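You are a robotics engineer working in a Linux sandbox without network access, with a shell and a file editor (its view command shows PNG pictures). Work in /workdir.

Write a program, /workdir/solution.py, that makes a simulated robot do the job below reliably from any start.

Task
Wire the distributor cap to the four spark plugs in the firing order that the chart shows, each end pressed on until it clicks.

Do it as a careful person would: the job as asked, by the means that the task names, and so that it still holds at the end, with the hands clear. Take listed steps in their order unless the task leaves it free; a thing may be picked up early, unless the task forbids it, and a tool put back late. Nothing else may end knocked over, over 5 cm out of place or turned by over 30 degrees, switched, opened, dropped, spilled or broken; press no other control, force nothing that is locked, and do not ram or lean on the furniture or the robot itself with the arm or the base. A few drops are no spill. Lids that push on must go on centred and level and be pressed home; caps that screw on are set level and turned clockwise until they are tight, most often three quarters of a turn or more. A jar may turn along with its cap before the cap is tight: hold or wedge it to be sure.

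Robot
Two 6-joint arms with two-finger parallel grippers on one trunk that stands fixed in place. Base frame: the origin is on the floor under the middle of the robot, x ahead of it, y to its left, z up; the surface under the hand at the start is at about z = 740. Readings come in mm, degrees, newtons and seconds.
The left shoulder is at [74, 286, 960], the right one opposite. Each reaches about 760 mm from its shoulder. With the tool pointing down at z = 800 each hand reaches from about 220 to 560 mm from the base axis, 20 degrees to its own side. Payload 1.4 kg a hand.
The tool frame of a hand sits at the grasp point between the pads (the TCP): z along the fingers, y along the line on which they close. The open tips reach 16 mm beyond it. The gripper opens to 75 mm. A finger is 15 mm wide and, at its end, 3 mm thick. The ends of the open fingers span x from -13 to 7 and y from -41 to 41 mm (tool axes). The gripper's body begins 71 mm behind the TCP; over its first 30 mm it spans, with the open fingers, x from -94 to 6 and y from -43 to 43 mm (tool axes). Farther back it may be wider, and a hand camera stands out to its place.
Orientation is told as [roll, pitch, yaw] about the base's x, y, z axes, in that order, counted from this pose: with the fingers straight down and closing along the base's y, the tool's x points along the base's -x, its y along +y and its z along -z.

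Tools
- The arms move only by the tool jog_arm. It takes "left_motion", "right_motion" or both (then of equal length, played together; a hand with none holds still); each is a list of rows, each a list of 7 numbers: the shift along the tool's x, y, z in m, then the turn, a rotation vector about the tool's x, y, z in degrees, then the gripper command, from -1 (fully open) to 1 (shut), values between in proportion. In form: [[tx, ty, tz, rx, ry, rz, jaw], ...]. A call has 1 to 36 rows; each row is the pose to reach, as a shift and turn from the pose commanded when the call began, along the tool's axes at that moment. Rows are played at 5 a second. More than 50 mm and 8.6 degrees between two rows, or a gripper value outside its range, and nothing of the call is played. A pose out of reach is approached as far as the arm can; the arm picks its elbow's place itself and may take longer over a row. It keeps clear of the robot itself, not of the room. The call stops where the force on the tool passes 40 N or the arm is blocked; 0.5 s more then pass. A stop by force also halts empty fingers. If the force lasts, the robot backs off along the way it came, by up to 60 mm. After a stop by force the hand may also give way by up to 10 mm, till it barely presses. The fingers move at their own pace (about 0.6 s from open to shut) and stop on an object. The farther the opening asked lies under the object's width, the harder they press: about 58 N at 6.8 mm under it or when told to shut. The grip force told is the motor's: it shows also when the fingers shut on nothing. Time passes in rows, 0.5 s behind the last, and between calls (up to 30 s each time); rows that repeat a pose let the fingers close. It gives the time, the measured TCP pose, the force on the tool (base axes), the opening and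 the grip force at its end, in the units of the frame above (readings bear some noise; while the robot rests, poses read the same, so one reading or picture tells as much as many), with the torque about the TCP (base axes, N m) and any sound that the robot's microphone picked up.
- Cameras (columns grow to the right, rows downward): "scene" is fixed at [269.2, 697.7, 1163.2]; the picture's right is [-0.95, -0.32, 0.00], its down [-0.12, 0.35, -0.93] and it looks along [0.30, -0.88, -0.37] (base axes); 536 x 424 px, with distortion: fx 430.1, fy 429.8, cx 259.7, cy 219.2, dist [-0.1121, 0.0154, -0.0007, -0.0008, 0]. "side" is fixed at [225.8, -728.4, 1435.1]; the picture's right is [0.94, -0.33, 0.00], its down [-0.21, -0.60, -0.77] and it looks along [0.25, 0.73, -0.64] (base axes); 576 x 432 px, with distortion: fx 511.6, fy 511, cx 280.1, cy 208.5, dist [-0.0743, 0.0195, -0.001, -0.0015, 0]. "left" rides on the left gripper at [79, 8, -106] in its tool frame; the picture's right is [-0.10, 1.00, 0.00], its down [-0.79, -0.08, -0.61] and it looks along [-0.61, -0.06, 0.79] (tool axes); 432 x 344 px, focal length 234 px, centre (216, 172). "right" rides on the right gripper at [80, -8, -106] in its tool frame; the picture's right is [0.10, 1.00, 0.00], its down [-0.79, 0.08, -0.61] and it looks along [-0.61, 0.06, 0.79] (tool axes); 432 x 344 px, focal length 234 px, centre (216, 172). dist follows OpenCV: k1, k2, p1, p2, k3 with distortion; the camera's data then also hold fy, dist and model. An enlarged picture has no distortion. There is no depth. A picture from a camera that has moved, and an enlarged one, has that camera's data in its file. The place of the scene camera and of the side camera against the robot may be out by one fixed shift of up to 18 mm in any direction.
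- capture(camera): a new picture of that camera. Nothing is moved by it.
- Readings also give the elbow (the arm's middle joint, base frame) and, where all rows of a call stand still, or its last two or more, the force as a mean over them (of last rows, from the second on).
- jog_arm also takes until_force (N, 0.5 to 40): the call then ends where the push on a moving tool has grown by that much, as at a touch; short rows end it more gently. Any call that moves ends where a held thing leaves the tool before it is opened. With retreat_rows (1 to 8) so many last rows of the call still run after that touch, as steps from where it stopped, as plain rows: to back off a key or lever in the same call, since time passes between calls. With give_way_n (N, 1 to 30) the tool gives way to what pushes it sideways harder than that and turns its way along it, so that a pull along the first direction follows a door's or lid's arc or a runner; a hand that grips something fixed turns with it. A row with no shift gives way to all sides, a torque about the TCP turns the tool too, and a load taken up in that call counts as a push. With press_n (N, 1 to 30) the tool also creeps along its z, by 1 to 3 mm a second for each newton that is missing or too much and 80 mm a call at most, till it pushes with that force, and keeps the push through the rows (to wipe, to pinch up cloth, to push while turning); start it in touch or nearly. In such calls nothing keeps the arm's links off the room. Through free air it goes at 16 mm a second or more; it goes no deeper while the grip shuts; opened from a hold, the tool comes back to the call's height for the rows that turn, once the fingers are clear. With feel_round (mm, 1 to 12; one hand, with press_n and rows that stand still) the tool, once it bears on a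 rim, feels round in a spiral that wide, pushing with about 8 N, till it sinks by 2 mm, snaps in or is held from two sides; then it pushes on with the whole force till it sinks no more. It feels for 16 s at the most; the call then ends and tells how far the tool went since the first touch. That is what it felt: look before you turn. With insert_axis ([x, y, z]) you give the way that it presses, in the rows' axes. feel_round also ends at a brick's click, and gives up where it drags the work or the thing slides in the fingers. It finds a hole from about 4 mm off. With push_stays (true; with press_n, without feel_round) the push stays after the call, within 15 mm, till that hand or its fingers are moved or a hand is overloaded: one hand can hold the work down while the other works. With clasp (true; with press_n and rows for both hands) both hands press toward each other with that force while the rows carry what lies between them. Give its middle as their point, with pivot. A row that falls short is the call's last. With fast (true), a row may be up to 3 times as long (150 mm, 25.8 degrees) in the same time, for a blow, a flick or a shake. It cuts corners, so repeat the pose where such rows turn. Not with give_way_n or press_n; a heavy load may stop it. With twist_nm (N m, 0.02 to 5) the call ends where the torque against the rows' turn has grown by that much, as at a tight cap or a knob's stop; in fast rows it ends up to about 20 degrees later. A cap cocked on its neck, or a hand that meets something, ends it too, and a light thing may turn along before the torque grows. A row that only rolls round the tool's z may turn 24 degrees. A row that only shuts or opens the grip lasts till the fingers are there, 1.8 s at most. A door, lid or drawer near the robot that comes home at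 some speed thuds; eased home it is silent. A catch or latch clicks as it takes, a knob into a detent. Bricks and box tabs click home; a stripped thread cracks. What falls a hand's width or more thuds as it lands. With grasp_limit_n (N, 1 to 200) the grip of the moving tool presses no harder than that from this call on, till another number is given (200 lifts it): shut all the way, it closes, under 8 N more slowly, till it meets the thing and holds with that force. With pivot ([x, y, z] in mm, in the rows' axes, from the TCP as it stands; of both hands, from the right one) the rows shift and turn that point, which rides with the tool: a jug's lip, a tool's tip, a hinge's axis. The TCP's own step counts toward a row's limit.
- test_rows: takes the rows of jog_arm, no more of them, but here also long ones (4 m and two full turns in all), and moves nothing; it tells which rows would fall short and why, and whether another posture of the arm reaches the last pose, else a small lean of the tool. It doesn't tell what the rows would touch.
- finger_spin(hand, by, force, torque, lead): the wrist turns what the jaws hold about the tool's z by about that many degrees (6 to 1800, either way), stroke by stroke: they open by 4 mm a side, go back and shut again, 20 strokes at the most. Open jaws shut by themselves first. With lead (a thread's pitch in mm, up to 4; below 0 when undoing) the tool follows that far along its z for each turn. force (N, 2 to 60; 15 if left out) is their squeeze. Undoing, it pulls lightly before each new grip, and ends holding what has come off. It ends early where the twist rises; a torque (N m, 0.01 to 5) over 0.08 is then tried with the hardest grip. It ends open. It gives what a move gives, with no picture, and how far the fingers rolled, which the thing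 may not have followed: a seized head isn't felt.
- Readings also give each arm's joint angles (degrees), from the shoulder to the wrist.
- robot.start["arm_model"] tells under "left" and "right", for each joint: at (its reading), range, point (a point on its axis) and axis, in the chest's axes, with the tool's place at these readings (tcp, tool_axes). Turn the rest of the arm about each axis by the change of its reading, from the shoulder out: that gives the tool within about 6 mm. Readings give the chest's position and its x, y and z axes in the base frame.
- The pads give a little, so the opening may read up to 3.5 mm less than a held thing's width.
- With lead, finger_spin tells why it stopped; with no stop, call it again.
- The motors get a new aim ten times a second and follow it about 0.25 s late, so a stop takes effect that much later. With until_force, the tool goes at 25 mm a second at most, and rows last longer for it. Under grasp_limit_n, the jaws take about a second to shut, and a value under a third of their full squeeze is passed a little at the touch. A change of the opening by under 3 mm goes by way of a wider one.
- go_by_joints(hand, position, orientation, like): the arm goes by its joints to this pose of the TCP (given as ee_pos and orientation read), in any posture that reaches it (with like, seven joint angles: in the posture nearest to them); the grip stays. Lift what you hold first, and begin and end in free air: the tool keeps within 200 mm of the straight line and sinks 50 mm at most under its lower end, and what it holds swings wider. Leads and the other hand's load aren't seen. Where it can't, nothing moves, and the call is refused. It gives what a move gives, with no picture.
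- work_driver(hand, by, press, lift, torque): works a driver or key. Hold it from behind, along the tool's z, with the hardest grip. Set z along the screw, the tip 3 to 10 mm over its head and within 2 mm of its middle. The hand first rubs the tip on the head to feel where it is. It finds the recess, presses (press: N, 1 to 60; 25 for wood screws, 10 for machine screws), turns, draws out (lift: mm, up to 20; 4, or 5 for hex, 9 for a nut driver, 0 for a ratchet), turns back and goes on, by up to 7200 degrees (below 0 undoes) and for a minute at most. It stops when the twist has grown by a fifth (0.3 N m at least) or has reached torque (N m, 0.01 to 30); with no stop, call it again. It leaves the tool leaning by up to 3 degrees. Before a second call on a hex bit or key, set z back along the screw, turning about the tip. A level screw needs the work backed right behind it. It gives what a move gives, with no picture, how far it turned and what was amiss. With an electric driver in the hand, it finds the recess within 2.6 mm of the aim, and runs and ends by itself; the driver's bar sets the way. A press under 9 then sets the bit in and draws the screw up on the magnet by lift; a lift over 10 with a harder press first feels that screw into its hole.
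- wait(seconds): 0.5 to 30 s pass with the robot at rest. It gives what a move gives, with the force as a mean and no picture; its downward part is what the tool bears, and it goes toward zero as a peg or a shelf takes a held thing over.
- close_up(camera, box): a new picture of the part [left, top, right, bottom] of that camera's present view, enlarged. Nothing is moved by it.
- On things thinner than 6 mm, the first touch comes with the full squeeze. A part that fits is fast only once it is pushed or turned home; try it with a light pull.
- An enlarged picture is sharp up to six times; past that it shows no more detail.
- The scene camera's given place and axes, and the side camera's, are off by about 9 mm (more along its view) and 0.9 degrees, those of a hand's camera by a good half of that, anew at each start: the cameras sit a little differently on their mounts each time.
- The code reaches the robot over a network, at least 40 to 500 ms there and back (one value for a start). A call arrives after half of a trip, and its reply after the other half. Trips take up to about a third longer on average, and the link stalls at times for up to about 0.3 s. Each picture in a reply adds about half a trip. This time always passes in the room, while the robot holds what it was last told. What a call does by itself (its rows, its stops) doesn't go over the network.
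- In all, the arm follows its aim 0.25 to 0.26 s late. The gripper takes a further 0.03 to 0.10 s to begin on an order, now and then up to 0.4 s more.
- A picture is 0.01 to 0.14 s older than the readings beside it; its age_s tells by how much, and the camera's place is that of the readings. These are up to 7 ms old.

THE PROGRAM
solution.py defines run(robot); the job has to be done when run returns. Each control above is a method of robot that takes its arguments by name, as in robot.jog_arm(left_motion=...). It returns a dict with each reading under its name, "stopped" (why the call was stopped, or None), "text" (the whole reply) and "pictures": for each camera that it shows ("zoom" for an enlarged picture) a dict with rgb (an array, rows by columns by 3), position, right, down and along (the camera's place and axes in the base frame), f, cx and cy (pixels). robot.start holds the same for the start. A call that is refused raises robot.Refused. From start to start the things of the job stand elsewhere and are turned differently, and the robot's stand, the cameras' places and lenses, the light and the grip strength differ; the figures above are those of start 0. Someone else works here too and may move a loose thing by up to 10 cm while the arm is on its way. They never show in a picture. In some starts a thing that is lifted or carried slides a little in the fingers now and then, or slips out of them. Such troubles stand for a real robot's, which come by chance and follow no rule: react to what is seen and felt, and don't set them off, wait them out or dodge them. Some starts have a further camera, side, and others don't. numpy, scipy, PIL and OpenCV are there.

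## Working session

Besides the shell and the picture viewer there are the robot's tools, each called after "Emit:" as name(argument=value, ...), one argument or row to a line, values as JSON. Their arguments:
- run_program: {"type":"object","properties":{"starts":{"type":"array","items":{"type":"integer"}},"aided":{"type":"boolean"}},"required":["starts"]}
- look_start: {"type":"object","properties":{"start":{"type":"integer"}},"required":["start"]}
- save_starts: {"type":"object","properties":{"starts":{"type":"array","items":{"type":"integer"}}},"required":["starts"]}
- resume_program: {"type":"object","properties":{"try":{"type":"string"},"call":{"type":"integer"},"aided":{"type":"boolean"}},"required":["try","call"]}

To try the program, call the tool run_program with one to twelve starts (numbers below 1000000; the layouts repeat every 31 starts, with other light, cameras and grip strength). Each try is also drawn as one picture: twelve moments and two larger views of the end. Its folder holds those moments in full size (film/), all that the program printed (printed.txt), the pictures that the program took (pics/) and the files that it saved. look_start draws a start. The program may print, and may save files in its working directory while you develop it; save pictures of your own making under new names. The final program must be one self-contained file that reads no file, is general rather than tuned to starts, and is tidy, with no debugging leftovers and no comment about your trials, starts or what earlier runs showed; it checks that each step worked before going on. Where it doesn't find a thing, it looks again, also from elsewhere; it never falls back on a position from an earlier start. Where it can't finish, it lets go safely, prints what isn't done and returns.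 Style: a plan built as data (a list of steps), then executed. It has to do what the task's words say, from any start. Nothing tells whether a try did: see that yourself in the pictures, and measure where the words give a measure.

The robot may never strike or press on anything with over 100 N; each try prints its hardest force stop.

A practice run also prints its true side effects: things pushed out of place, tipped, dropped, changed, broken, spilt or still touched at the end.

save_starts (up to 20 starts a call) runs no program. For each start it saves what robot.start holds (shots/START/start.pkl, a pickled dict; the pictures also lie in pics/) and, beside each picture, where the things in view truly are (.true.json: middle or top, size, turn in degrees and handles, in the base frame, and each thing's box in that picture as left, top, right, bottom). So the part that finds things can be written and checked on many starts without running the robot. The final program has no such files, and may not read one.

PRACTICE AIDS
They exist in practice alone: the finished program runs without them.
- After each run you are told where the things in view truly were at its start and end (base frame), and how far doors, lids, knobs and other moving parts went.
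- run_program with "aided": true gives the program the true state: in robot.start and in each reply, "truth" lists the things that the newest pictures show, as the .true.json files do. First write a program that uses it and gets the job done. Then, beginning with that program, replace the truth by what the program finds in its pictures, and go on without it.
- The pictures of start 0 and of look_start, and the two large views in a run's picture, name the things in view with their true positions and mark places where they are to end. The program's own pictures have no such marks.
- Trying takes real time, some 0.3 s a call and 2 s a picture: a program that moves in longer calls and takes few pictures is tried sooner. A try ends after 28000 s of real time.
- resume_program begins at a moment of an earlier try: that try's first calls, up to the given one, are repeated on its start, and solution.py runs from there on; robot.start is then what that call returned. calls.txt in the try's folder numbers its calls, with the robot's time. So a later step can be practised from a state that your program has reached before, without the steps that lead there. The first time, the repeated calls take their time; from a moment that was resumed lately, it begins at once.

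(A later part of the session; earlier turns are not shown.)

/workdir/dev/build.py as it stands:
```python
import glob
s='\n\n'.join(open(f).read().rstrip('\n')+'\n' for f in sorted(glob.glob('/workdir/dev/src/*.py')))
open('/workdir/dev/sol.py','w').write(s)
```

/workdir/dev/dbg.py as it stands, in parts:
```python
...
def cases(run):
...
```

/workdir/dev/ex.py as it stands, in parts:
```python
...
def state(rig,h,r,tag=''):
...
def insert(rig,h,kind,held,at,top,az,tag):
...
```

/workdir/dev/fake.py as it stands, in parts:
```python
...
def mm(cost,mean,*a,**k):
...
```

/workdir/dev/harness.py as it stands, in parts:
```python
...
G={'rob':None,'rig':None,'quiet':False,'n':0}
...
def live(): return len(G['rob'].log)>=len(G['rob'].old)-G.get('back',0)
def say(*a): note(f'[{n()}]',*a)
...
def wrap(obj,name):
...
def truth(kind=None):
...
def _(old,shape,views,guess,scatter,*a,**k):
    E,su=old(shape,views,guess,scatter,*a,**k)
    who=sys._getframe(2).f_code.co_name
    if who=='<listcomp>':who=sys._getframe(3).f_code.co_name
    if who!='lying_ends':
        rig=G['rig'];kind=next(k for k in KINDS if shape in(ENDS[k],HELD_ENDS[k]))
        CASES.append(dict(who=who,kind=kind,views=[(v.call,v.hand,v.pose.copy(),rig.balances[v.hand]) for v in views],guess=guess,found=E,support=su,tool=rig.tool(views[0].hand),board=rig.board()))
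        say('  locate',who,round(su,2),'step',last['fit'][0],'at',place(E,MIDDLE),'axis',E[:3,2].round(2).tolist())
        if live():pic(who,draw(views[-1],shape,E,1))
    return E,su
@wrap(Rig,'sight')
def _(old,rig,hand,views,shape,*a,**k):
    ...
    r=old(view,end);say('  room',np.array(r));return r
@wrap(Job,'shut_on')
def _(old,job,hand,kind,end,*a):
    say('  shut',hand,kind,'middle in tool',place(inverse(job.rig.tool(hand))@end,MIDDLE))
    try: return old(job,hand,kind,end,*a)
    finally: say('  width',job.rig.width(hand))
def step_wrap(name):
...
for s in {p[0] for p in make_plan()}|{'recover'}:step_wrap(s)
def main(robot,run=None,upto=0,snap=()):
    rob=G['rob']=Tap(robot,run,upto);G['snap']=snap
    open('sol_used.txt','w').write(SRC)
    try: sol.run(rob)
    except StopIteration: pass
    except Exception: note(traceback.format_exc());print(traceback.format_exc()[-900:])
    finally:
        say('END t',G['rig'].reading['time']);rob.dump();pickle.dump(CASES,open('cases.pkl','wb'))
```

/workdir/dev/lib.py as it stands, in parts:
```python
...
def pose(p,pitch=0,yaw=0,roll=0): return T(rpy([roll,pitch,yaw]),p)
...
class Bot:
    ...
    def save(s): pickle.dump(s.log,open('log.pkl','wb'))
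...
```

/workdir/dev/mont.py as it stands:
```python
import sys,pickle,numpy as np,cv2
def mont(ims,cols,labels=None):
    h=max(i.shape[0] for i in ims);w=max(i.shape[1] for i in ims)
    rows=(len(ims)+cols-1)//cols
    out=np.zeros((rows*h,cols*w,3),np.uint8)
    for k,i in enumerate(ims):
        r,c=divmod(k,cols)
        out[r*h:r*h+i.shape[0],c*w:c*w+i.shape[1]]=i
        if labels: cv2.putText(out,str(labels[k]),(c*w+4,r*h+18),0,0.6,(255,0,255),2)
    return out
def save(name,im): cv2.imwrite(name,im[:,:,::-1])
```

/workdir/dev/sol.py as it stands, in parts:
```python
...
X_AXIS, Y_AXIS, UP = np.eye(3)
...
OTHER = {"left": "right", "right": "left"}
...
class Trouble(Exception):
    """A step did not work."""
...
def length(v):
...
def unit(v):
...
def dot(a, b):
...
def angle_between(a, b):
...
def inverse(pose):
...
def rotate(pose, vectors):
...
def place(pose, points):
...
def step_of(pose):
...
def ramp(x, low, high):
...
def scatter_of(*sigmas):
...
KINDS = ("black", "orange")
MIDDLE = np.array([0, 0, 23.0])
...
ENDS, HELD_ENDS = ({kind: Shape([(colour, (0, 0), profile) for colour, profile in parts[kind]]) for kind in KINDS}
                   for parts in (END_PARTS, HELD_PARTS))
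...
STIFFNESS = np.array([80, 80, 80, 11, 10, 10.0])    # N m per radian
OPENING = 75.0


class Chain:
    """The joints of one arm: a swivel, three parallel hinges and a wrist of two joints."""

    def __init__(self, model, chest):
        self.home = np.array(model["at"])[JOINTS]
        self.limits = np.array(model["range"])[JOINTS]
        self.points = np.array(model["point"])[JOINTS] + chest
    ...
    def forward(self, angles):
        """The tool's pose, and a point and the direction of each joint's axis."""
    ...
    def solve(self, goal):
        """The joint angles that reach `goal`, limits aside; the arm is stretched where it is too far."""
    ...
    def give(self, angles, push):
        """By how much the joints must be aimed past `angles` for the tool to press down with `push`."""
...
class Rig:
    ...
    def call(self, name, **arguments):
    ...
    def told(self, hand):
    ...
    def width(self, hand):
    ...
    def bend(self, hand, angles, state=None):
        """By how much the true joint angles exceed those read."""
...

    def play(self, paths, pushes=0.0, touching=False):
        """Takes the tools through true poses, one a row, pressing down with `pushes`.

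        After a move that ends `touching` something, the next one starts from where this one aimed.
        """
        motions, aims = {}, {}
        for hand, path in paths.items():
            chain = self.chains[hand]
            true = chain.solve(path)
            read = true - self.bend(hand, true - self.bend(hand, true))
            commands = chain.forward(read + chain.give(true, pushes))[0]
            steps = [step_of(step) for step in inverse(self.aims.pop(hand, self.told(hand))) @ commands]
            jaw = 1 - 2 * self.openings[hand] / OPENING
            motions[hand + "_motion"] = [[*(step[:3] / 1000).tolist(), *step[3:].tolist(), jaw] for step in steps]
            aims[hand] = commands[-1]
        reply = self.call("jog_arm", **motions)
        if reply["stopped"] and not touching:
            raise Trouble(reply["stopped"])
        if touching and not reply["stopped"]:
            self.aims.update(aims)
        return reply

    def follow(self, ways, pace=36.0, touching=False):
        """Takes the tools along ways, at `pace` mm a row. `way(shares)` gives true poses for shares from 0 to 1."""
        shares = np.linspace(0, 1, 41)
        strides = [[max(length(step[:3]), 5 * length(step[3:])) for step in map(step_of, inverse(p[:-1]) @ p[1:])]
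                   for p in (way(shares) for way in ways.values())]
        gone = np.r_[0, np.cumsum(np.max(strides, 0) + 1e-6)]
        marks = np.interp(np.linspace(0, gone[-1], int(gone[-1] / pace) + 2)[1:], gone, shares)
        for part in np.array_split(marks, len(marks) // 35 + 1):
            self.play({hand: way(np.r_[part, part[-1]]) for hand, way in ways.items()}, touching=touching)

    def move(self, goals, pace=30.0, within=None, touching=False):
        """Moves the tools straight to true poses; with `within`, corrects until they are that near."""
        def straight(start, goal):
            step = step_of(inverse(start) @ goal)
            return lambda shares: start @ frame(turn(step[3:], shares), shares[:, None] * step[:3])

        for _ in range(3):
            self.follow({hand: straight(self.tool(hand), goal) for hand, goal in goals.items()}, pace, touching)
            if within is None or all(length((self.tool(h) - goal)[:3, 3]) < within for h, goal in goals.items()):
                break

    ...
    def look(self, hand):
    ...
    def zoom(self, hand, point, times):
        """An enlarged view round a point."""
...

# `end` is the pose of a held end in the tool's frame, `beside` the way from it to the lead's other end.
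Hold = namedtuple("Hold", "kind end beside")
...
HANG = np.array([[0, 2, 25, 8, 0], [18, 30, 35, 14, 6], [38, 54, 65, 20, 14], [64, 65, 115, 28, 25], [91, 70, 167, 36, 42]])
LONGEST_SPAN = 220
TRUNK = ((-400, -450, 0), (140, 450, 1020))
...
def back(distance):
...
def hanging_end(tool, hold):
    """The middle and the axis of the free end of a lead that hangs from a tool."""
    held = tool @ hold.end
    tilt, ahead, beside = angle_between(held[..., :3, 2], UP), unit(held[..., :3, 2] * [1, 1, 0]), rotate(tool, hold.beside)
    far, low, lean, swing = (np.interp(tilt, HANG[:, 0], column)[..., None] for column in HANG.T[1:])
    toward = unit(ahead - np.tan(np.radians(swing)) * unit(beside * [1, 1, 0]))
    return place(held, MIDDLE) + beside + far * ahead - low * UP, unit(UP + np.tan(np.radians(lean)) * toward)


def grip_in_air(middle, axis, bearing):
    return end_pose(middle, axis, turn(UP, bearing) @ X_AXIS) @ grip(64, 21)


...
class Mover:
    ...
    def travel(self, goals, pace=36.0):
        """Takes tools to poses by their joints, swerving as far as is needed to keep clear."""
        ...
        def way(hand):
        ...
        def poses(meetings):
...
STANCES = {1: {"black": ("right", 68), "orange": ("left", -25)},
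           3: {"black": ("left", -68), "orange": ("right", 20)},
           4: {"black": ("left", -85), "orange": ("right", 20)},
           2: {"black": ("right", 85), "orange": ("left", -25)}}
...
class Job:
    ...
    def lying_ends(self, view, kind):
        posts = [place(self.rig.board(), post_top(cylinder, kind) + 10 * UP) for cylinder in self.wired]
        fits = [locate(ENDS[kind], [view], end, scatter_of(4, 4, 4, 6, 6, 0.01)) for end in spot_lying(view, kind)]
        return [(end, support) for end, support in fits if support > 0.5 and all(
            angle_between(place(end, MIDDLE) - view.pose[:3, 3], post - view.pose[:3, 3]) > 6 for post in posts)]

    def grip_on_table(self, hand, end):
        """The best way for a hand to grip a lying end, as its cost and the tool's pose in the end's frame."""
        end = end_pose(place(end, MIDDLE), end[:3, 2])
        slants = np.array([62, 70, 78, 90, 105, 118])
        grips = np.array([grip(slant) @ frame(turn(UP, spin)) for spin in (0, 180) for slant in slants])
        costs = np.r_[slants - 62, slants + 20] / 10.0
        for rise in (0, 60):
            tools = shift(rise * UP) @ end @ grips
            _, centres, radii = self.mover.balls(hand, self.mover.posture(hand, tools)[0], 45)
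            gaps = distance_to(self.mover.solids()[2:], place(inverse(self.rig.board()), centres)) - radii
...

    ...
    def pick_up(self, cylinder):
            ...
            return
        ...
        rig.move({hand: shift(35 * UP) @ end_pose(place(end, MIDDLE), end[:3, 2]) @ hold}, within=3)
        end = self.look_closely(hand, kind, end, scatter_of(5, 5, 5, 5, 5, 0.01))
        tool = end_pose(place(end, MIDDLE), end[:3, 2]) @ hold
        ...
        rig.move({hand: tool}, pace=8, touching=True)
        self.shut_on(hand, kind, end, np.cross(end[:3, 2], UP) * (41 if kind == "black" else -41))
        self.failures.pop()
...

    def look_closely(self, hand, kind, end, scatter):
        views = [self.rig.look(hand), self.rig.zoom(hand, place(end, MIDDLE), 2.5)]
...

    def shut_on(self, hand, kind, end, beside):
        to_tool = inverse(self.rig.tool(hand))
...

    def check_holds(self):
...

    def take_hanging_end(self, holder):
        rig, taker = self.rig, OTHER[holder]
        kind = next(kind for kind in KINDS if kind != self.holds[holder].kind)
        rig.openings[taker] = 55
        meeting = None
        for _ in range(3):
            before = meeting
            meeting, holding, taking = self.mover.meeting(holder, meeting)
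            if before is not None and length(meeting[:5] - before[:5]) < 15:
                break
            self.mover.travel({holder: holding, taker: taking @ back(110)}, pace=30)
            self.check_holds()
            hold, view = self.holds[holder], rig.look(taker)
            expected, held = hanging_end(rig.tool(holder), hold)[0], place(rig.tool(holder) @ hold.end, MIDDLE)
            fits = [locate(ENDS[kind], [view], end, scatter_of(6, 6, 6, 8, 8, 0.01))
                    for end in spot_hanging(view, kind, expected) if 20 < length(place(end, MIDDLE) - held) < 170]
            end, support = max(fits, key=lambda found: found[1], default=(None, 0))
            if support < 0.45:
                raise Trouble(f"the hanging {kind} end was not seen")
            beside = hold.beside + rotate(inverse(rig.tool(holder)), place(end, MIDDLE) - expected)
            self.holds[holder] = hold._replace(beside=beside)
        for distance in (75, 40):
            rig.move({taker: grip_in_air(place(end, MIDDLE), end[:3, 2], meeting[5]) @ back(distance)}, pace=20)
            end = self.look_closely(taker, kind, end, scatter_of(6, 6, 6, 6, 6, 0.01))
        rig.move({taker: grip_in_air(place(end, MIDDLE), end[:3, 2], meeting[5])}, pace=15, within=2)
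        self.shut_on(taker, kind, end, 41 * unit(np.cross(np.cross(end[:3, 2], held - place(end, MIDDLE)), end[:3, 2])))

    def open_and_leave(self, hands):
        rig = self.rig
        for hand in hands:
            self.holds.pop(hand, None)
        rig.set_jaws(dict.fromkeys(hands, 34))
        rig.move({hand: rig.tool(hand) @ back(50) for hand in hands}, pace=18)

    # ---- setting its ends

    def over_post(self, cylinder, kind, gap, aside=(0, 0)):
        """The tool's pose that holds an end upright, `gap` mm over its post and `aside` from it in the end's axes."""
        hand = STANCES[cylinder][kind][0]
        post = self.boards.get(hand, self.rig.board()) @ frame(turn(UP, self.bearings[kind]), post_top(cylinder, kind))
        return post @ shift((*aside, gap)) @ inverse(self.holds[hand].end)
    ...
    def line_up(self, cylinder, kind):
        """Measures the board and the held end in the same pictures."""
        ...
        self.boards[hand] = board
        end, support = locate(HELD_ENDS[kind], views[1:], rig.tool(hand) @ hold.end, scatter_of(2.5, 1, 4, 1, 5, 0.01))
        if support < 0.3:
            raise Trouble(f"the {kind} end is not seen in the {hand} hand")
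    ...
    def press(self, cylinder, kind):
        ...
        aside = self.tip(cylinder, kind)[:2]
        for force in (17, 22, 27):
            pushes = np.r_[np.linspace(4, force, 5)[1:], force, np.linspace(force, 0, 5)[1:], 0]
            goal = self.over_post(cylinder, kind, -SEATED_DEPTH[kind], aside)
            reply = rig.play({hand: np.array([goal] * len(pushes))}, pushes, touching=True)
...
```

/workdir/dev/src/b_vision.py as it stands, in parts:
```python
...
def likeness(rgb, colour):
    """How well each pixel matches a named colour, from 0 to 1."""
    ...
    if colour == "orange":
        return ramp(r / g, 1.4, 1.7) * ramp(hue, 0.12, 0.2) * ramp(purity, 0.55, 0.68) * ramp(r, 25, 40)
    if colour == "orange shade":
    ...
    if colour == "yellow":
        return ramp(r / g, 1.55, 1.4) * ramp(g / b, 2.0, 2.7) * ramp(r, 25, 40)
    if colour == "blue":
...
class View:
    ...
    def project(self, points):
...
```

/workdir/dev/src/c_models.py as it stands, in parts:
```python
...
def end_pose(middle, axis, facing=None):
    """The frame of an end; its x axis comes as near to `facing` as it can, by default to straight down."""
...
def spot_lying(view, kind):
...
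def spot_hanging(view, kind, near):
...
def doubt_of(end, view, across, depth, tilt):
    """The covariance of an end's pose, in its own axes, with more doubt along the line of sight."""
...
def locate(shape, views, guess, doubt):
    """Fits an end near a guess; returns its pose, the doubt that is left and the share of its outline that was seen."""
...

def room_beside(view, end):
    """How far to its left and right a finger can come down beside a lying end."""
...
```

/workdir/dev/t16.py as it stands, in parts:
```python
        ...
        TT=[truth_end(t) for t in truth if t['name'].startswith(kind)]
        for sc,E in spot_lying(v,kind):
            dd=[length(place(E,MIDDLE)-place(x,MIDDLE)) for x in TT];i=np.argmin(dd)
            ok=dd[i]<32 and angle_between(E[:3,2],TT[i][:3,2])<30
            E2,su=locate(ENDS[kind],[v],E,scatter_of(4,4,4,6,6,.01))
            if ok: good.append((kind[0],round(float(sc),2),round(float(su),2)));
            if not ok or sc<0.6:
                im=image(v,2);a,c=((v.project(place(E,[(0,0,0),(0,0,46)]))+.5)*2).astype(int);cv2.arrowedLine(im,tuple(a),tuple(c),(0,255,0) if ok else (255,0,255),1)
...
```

```bash
cd /workdir; export OMP_NUM_THREADS=1; python3 dev/t17.py line_up 016_start0 016_start21 >/dev/null; python3 - <<'E'
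import sys;sys.path.insert(0,'/workdir/dev')
from dbg import *
ims=[cv2.imread('view/a.png')[:,:,::-1]]
row=[]
for run in ('016_start0','016_start21'):
  for c in cases(run):
    if c['who']=='line_up' and c['kind']=='orange':
        v=c['views'][0];L=np.dstack([likeness(v.rgb,'orange'),likeness(v.rgb,'yellow'),likeness(v.rgb,'red')])*255
        row.append(L.astype(np.uint8)[:,80:-80])
        tip=v.project(place(c['found'],(0,0,0))).astype(int)
        print([v.rgb[y,tip[0]].round().astype(int).tolist() for y in range(tip[1]-12,tip[1]+40,4)])
a=ims[0].copy();a[344:,272*4:]=np.hstack(row[2:])
save('view/a.png',a)
E
```

```text
[[74, 37, 30], [101, 70, 64], [76, 37, 25], [49, 16, 4], [57, 21, 7], [75, 29, 9], [77, 31, 10], [76, 31, 10], [75, 29, 10], [74, 29, 9], [75, 30, 10], [74, 30, 10], [74, 29, 10]]
[[67, 34, 26], [71, 35, 27], [62, 30, 21], [49, 15, 2], [53, 18, 4], [77, 31, 11], [78, 31, 11], [77, 30, 10], [76, 31, 10], [75, 30, 9], [74, 29, 8], [74, 29, 9], [74, 30, 11]]
[[73, 35, 26], [74, 35, 27], [74, 35, 28], [73, 32, 18], [96, 41, 15], [96, 40, 15], [93, 38, 13], [92, 39, 14], [91, 38, 14], [85, 35, 11], [83, 34, 12], [80, 32, 11], [79, 31, 9]]
[[65, 63, 54], [113, 107, 95], [46, 23, 17], [66, 30, 21], [66, 29, 21], [65, 29, 20], [75, 32, 22], [91, 37, 12], [93, 38, 14], [91, 37, 11], [91, 38, 14], [90, 37, 14], [89, 37, 13]]
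```

View /workdir/view/a.png

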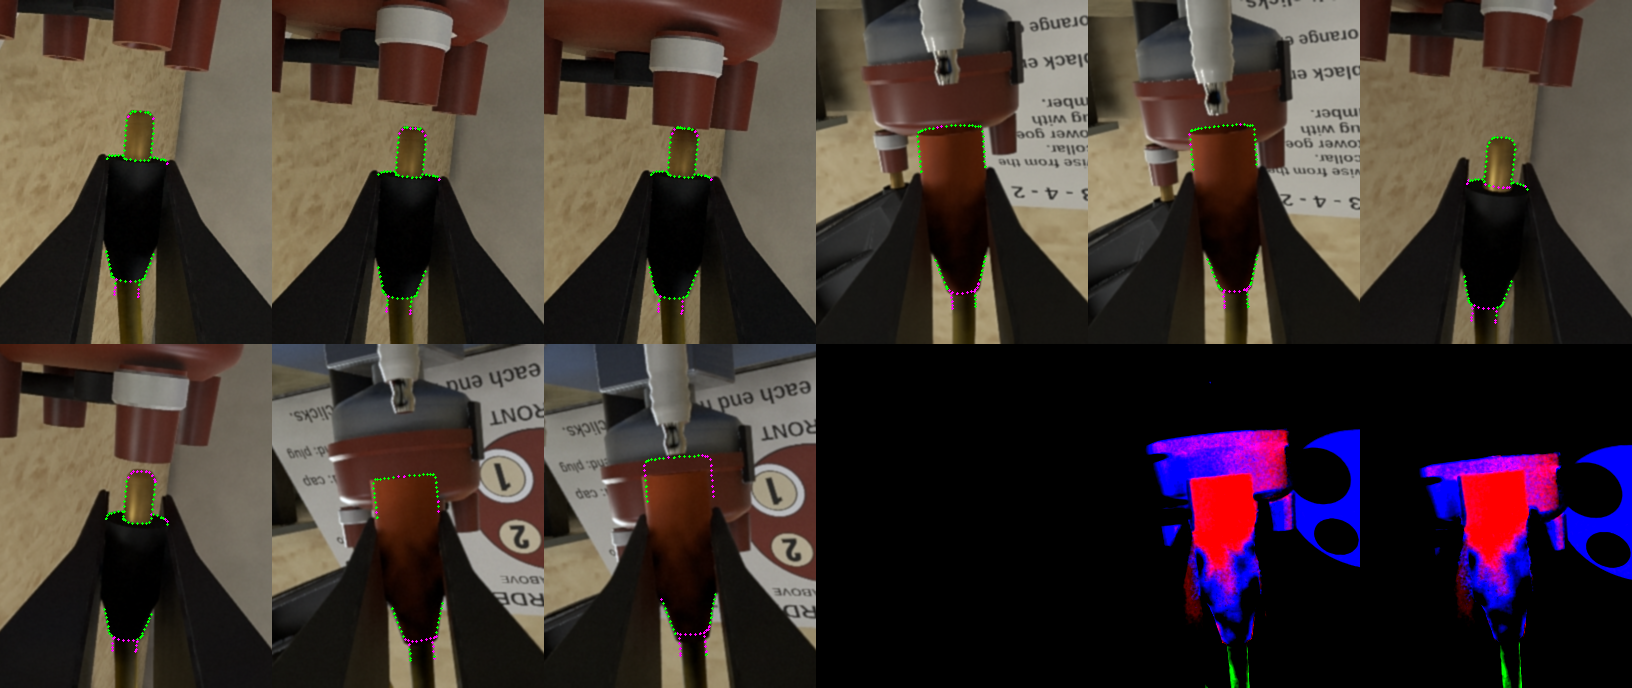

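```bash
cd /workdir; export OMP_NUM_THREADS=1; cat > dev/ed.py <<'E'
A,B,C,D,P,F=['/workdir/dev/src/'+n+'.py' for n in('a_head','b_vision','c_models','d_robot','e_plan','f_job')]
H='/workdir/dev/harness.py'
def sub(f,a,b):
    s=open(f).read();assert s.count(a)>=1,(f,a);open(f,'w').write(s.replace(a,b))
def cut(f,a,b,new):
    s=open(f).read();i=s.index(a);j=s.index(b,i+1) if b else len(s);open(f,'w').write(s[:i]+new+s[j:])
E
python3 - <<'E'
import sys;sys.path.insert(0,'/workdir/dev')
from ed import *
sub(B,"ramp(purity, 0.55, 0.68) * ramp(r, 25, 40)","ramp(purity, 0.65, 0.77) * ramp(r, 25, 40)")
sub(B,"ramp(g / b, 2.0, 2.7) * ramp(r, 25, 40)","ramp(g / b, 2.0, 2.7) * ramp(r, 12, 22)")
cut(D,"    def play(","    def follow(",'''    def play(self, paths, pushes=0.0, touching=False):
        """Takes the tools through true poses, one a row, pressing down with `pushes`.

        After a move that ends `touching` something, the next one starts from where this one aimed.
        """
        starts, aims, strides = {}, {}, []
        for hand, path in paths.items():
            chain, starts[hand] = self.chains[hand], self.aims.pop(hand, self.told(hand))
            true = chain.solve(path)
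            read = true - self.bend(hand, true - self.bend(hand, true))
            aims[hand] = np.vstack([chain.solve(starts[hand]), read + chain.give(true, pushes)])
            strides.append(strides_of(chain.forward(aims[hand])[0]))
        counts = np.ceil(np.max(strides, 0) / LONGEST_STRIDE + 1e-6).astype(int)
        marks = np.concatenate([k + np.arange(1, count + 1) / count for k, count in enumerate(counts)])
        for part in np.array_split(marks, (len(marks) - 1) // MOST_ROWS + 1):
            motions = {}
            for hand, aim in aims.items():
                angles = np.array([np.interp(part, np.arange(len(aim)), column) for column in aim.T]).T
                commands, jaw = self.chains[hand].forward(angles)[0], 1 - 2 * self.openings[hand] / OPENING
                steps = [step_of(step) for step in inverse(starts[hand]) @ commands]
                motions[hand + "_motion"] = [[*(step[:3] / 1000).tolist(), *step[3:].tolist(), jaw] for step in steps]
                starts[hand] = commands[-1]
            reply = self.call("jog_arm", **motions)
            if reply["stopped"]:
                if not touching:
                    raise Trouble(reply["stopped"])
                return reply
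        if touching:
            self.aims.update(starts)
        return reply

''')
cut(D,"        strides = [[max(","    def move(",'''        gone = np.r_[0, np.cumsum(np.max([strides_of(way(shares)) for way in ways.values()], 0) + 1e-6)]
        marks = np.interp(np.linspace(0, gone[-1], int(gone[-1] / pace) + 2)[1:], gone, shares)
        self.play({hand: way(np.r_[marks, 1]) for hand, way in ways.items()}, touching=touching)

''')
sub(D,'''OPENING = 75.0

''','''OPENING = 75.0
MOST_ROWS, LONGEST_STRIDE = 36, 41


def strides_of(poses):
    """The sizes of the steps between poses, a degree counting as 5 mm."""
    return np.array([max(length(step[:3]), 5 * length(step[3:])) for step in map(step_of, inverse(poses[:-1]) @ poses[1:])])

''')
cut(P,"# `end` is the pose","LONGEST_SPAN",'''# In the tool's frame: the held end, the way to the lead's other leg, and the hanging end once it has been seen.
Hold = namedtuple("Hold", "kind end beside other", defaults=[None])
# For tilts of a held end: how far ahead and how far down the other end hangs, and its own tilt.
HANG = np.array([[0, 2, 25, 3], [18, 30, 35, 14], [38, 54, 65, 21], [64, 65, 115, 28], [91, 70, 167, 36]])
''')
cut(P,"    held = tool @ hold.end\n","def grip_in_air",'''    if hold.other is not None:
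        return place(tool @ hold.other, MIDDLE), rotate(tool @ hold.other, UP)
    held = tool @ hold.end
    tilt, ahead, beside = angle_between(held[..., :3, 2], UP), unit(held[..., :3, 2] * [1, 1, 0]), rotate(tool, hold.beside)
    far, low, lean = (np.interp(tilt, HANG[:, 0], column)[..., None] for column in HANG.T[1:])
    middle = place(held, MIDDLE) + 41 * beside + far * ahead - low * UP
    return middle, unit(UP + np.tan(np.radians(lean)) * ahead + 0.1 * beside)


''')
cut(F,"        fits = [locate(ENDS[kind], [view], end, scatter_of(4, 4, 4","    def grip_on_table",'''        fits = [locate(ENDS[kind], [view], end, doubt_of(end, view, 3, 6, 6)) for end in spot_lying(view, kind)]
        return [(end, support) for end, _, support in fits if support > 0.55 and all(
            angle_between(place(end, MIDDLE) - view.pose[:3, 3], post - view.pose[:3, 3]) > 6 for post in posts)]

''')
sub(F,"self.look_closely(hand, kind, end, scatter_of(5, 5, 5, 5, 5, 0.01))","self.look_closely(hand, kind, end)")
sub(F,"""* (41 if kind == "black" else -41))""","""* (1 if kind == "black" else -1))""")
cut(F,"    def look_closely","    def shut_on",'''    def look_closely(self, hand, kind, end):
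        views = [self.rig.look(hand), self.rig.zoom(hand, place(end, MIDDLE), 2.5)]
        end, _, support = locate(ENDS[kind], views, end, doubt_of(end, views[0], 4, 8, 3))
        if support < 0.4:
            raise Trouble(f"the {kind} end is not seen well from close by")
        return end

''')
cut(F,"    def take_hanging_end","    def open_and_leave",'''    def take_hanging_end(self, holder):
        rig, taker = self.rig, OTHER[holder]
        kind = next(kind for kind in KINDS if kind != self.holds[holder].kind)
        self.holds[holder] = self.holds[holder]._replace(other=None)
        rig.openings[taker] = 55
        meeting, holding, taking = self.mover.meeting(holder)
        for _ in range(3):
            self.mover.travel({holder: holding, taker: taking @ back(110)}, pace=30)
            self.check_holds()
            end = self.find_hanging_end(holder, kind)
            self.holds[holder] = self.holds[holder]._replace(other=inverse(rig.tool(holder)) @ end)
            before = meeting
            meeting, holding, taking = self.mover.meeting(holder, before)
            if length(meeting[:5] - before[:5]) < 15:
                break
        for distance in (80, 40):
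            rig.move({taker: grip_in_air(place(end, MIDDLE), end[:3, 2], meeting[5]) @ back(distance)}, pace=20)
            end = self.look_closely(taker, kind, end)
        rig.move({taker: grip_in_air(place(end, MIDDLE), end[:3, 2], meeting[5])}, pace=15, within=2)
        across = np.cross(end[:3, 2], (rig.tool(holder) - end)[:3, 3])
        self.shut_on(taker, kind, end, unit(np.cross(across, end[:3, 2])))

    def find_hanging_end(self, holder, kind):
        """The pose of the hanging end, from both hands' cameras or, failing that, from the free hand's alone."""
        tool = self.rig.tool(holder)
        expected, axis = hanging_end(tool, self.holds[holder])
        sightings = []
        for hand in (OTHER[holder], holder):
            view = self.rig.look(hand)
            fits = [locate(ENDS[kind], [view], end, doubt_of(end, view, 4, 30, 10)) for end in spot_hanging(view, kind, expected)]
            sightings.append([(view.pose[:3, 3], end, support) for end, _, support in fits
                              if support > 0.4 and length(place(end, MIDDLE) - expected) < 130])
        pairs = [(one[2] + other[2], *triangulate(*one[:2], *other[:2])) for one in sightings[0] for other in sightings[1]]
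        pairs = [(support - miss / 30, end) for support, end, miss in pairs if miss < 30]
        if pairs:
            return max(pairs, key=lambda pair: pair[0])[1]
        if not sightings[0]:
            raise Trouble(f"the hanging {kind} end was not seen")
        eye, end, _ = max(sightings[0], key=lambda sighting: sighting[2])
        normal = unit(np.cross(place(end, MIDDLE) - eye, end[:3, 2]))
        return end_pose(place(end, MIDDLE), unit(axis - normal * dot(normal, axis)))

''')
cut(F,"        end, support = locate(HELD_ENDS","        if support < 0.3",'''        end = rig.tool(hand) @ hold.end
        end, _, support = locate(HELD_ENDS[kind], views[1:], end, scatter_of(4, 0.8, 3, 1, 4, 0.01))
''')
cut(F,"        for force in (17, 22, 27):","            goal = self",'''        for force in (19, 24, 29):
            pushes = np.array([0.5, 1, 1, 1, 0, 0]) * force
''')
sub(C,'''def room_beside''','''def triangulate(eye, end, other_eye, other_end):
    """One pose from two fits of an end by different cameras, and by how much they disagree."""
    middle, other_middle = place(end, MIDDLE), place(other_end, MIDDLE)
    ray, other_ray = unit(middle - eye), unit(other_middle - other_eye)
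    along = np.linalg.lstsq(np.c_[ray, -other_ray], other_middle - middle, rcond=None)[0]
    miss = length(middle + along[0] * ray - other_middle - along[1] * other_ray) + length(along) / 3
    normals = unit(np.cross([ray, other_ray], [end[:3, 2], other_end[:3, 2]]))
    axis = np.linalg.solve(normals.T @ normals + 0.01 * np.eye(3), end[:3, 2] + other_end[:3, 2])
    return end_pose(middle + along[0] * ray, unit(axis)), miss


def room_beside''')
sub(H,"E,su=old(shape,views,guess,scatter,*a,**k)","res=old(shape,views,guess,scatter,*a,**k);E,su=res.end,res.support")
sub(H,"    return E,su\n","    return res\n")
sub(H,"@wrap(Job,'shut_on')",'''@wrap(sol,'triangulate')
def _(old,*a):
    r=old(*a);say('  tri',place(r[0],MIDDLE),r[0][:3,2].round(2).tolist(),'tilt',round(angle_between(r[0][:3,2],UP)),'miss',round(r[1],1));return r
@wrap(Job,'find_hanging_end')
def _(old,job,holder,kind):
    m,a=hanging_end(job.rig.tool(holder),job.holds[holder]);say('  expect',m,a.round(2).tolist(),'true',[(t['name'][0],t['centre'],t['tilt']) for t in truth() if 'end' in t['name'] and t['centre'][2]>900])
    return old(job,holder,kind)
@wrap(Job,'press')
def _(old,job,cyl,kind):
    was=kind in job.seated;r=old(job,cyl,kind)
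    if G.get('seat') and not was and G['rob']._r is not None and live():
        rig=job.rig;h=STANCES[cyl][kind][0];keep=(rig.state.copy(),rig.doubt.copy(),dict(job.boards),dict(job.holds));rob=rig.robot;rig.robot=G['rob']
        try: say('  SEATED',kind,job.tip(cyl,kind));job.line_up(cyl,kind)
        except Trouble as e: say(e)
        rig.state,rig.doubt=keep[:2];job.boards.update(keep[2]);job.holds.update(keep[3])
    return r
@wrap(Job,'shut_on')''')
sub(H,"finally: say('  width',job.rig.width(hand))","finally: say('  width',job.rig.width(hand),'slant',round(angle_between(job.holds[hand].end[:3,2],-UP)))")
sub(H,"def main(robot,run=None,upto=0,snap=()):\n","def main(robot,run=None,upto=0,snap=(),seat=False):\n    G['seat']=seat\n")
E
python3 dev/build.py; python3 dev/t17.py line_up 016_start0 016_start21; sed -i 's/41 if kind==.black. else -41/1 if kind=="black" else -1/' dev/fake.py; python3 dev/fake.py 2>&1 | tail -9 | cut -c1-200
sed -i 's/for sc,E in spot_lying(v,kind):/for E in spot_lying(v,kind):/; s/E2,su=locate(ENDS\[kind\],\[v\],E,scatter_of(4,4,4,6,6,.01))/E2,_,su=locate(ENDS[kind],[v],E,doubt_of(E,v,3,6,6));sc=su/; s/if not ok or sc<0.6:/if ok!=(su>0.55):/' dev/t16.py; python3 dev/t16.py
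```

```text
art0 [49] line_u b 0.51 -> 0.86 err [-1.  -1.7 -3.9] depth -2.6 old -7.9 axis 4 old 3 [0.8 0.1 0.1 0.2 1.2] 0.1
art0 [52] line_u b 0.56 -> 0.87 err [-1.4 -1.8 -3.7] depth -2.8 old -6.6 axis 2 old 1 [0.7 0.1 0.1 0.2 1.2] 0.1
art0 [56] line_u b 0.69 -> 0.81 err [-1.4 -1.1 -4.1] depth -2.3 old -2.8 axis 0 old 0 [0.6 0.1 0.1 0.2 1. ] 0.1
art0 [60] line_u o 0.57 -> 0.63 err [-3.5 -0.3 -2.3] depth -3.6 old -4.6 axis 1 old 2 [0.9 0.1 0.2 0.3 1.9] 0.0
art0 [63] line_u o 0.59 -> 0.68 err [-2.1 -0.8 -2.1] depth -2.1 old -3.7 axis 3 old 3 [0.9 0.1 0.2 0.3 2.2] 0.0
rt21 [50] line_u b 0.55 -> 0.73 err [ 8.6  6.1 -0.6] depth 7.7 old 6.3 axis 8 old 14 [0.8 0.1 0.1 0.3 1.9] 0.1
rt21 [53] line_u b 0.52 -> 0.65 err [ 8.   5.4 -0.5] depth 6.5 old 6.9 axis 1 old 0 [0.8 0.1 0.3 0.2 1. ] 0.1
rt21 [57] line_u o 0.4 -> 0.79 err [ 8.7  2.8 -1.2] depth 5.7 old 1.8 axis 3 old 2 [1.2 0.2 0.2 0.4 2.4] 0.0
rt21 [60] line_u o 0.33 -> 0.71 err [ 8.8  2.2 -0.7] depth 6.2 old -0.5 axis 3 old 6 [1.5 0.2 0.3 0.4 2.6] 0.0
  min [-3. -1. -0.  0.  0. -1. -2. -9. -8. -1. -0.  2.] 0.05 0.6
   rows 16 [([249.0, 132.0, 1021.0], [0.0, -24.0, -67.0]), ([260.0, 6.0, 989.0], [50.0, -63.0, 10.0])]
   rows 5 [([249.0, 132.0, 1021.0], [0.0, -24.0, -67.0]), ([307.0, 100.0, 955.0], [50.0, -63.0, 10.0])]
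   rows 2 [([249.0, 132.0, 1021.0], [0.0, -24.0, -67.0]), ([307.0, 100.0, 955.0], [50.0, -63.0, 10.0])]
[np.True_, np.True_]
  min [ 3. -8. -9. -0.  2. -0. -1. -5. -1.  2. -2.  4.] 0.07 0.6
   rows 17 [([310.0, -155.0, 1044.0], [-1.0, -62.0, -24.0]), ([468.0, -203.0, 1041.0], [-0.0, -64.0, 81.0])]
   rows 8 [([310.0, -155.0, 879.0], [-1.0, -62.0, -24.0]), ([468.0, -203.0, 927.0], [-0.0, -64.0, 81.0])]
{'black': np.int64(81), 'orange': np.int64(-25)} [ 4.8 -1.2  0.9  2.4 -1.7 17.8  5.4  3.4]
b 91 [[0.08, 0.44, 0.56, 0.7, 0.82], [0.08, 0.44, 0.56, 0.7, 0.82]]
o 91 [[0.18, 0.46, 0.58, 0.71, 0.85], [0.18, 0.46, 0.58, 0.71, 0.85]]
16
```

View /workdir/view/a.png

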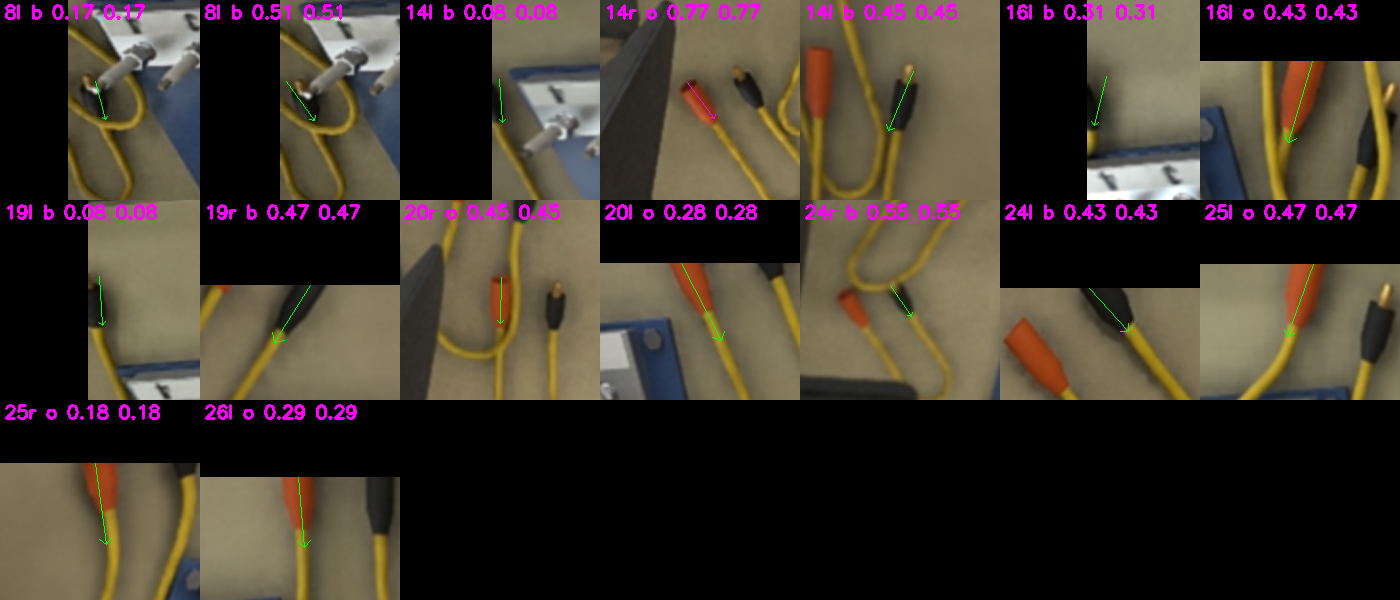

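```bash
cd /workdir; cat > solution.py <<'E'
import sys; sys.path.insert(0,'/workdir/dev')
import harness
def run(robot): harness.main(robot,snap=('let_go',),seat=True)
E
```

```text
(no output)
```

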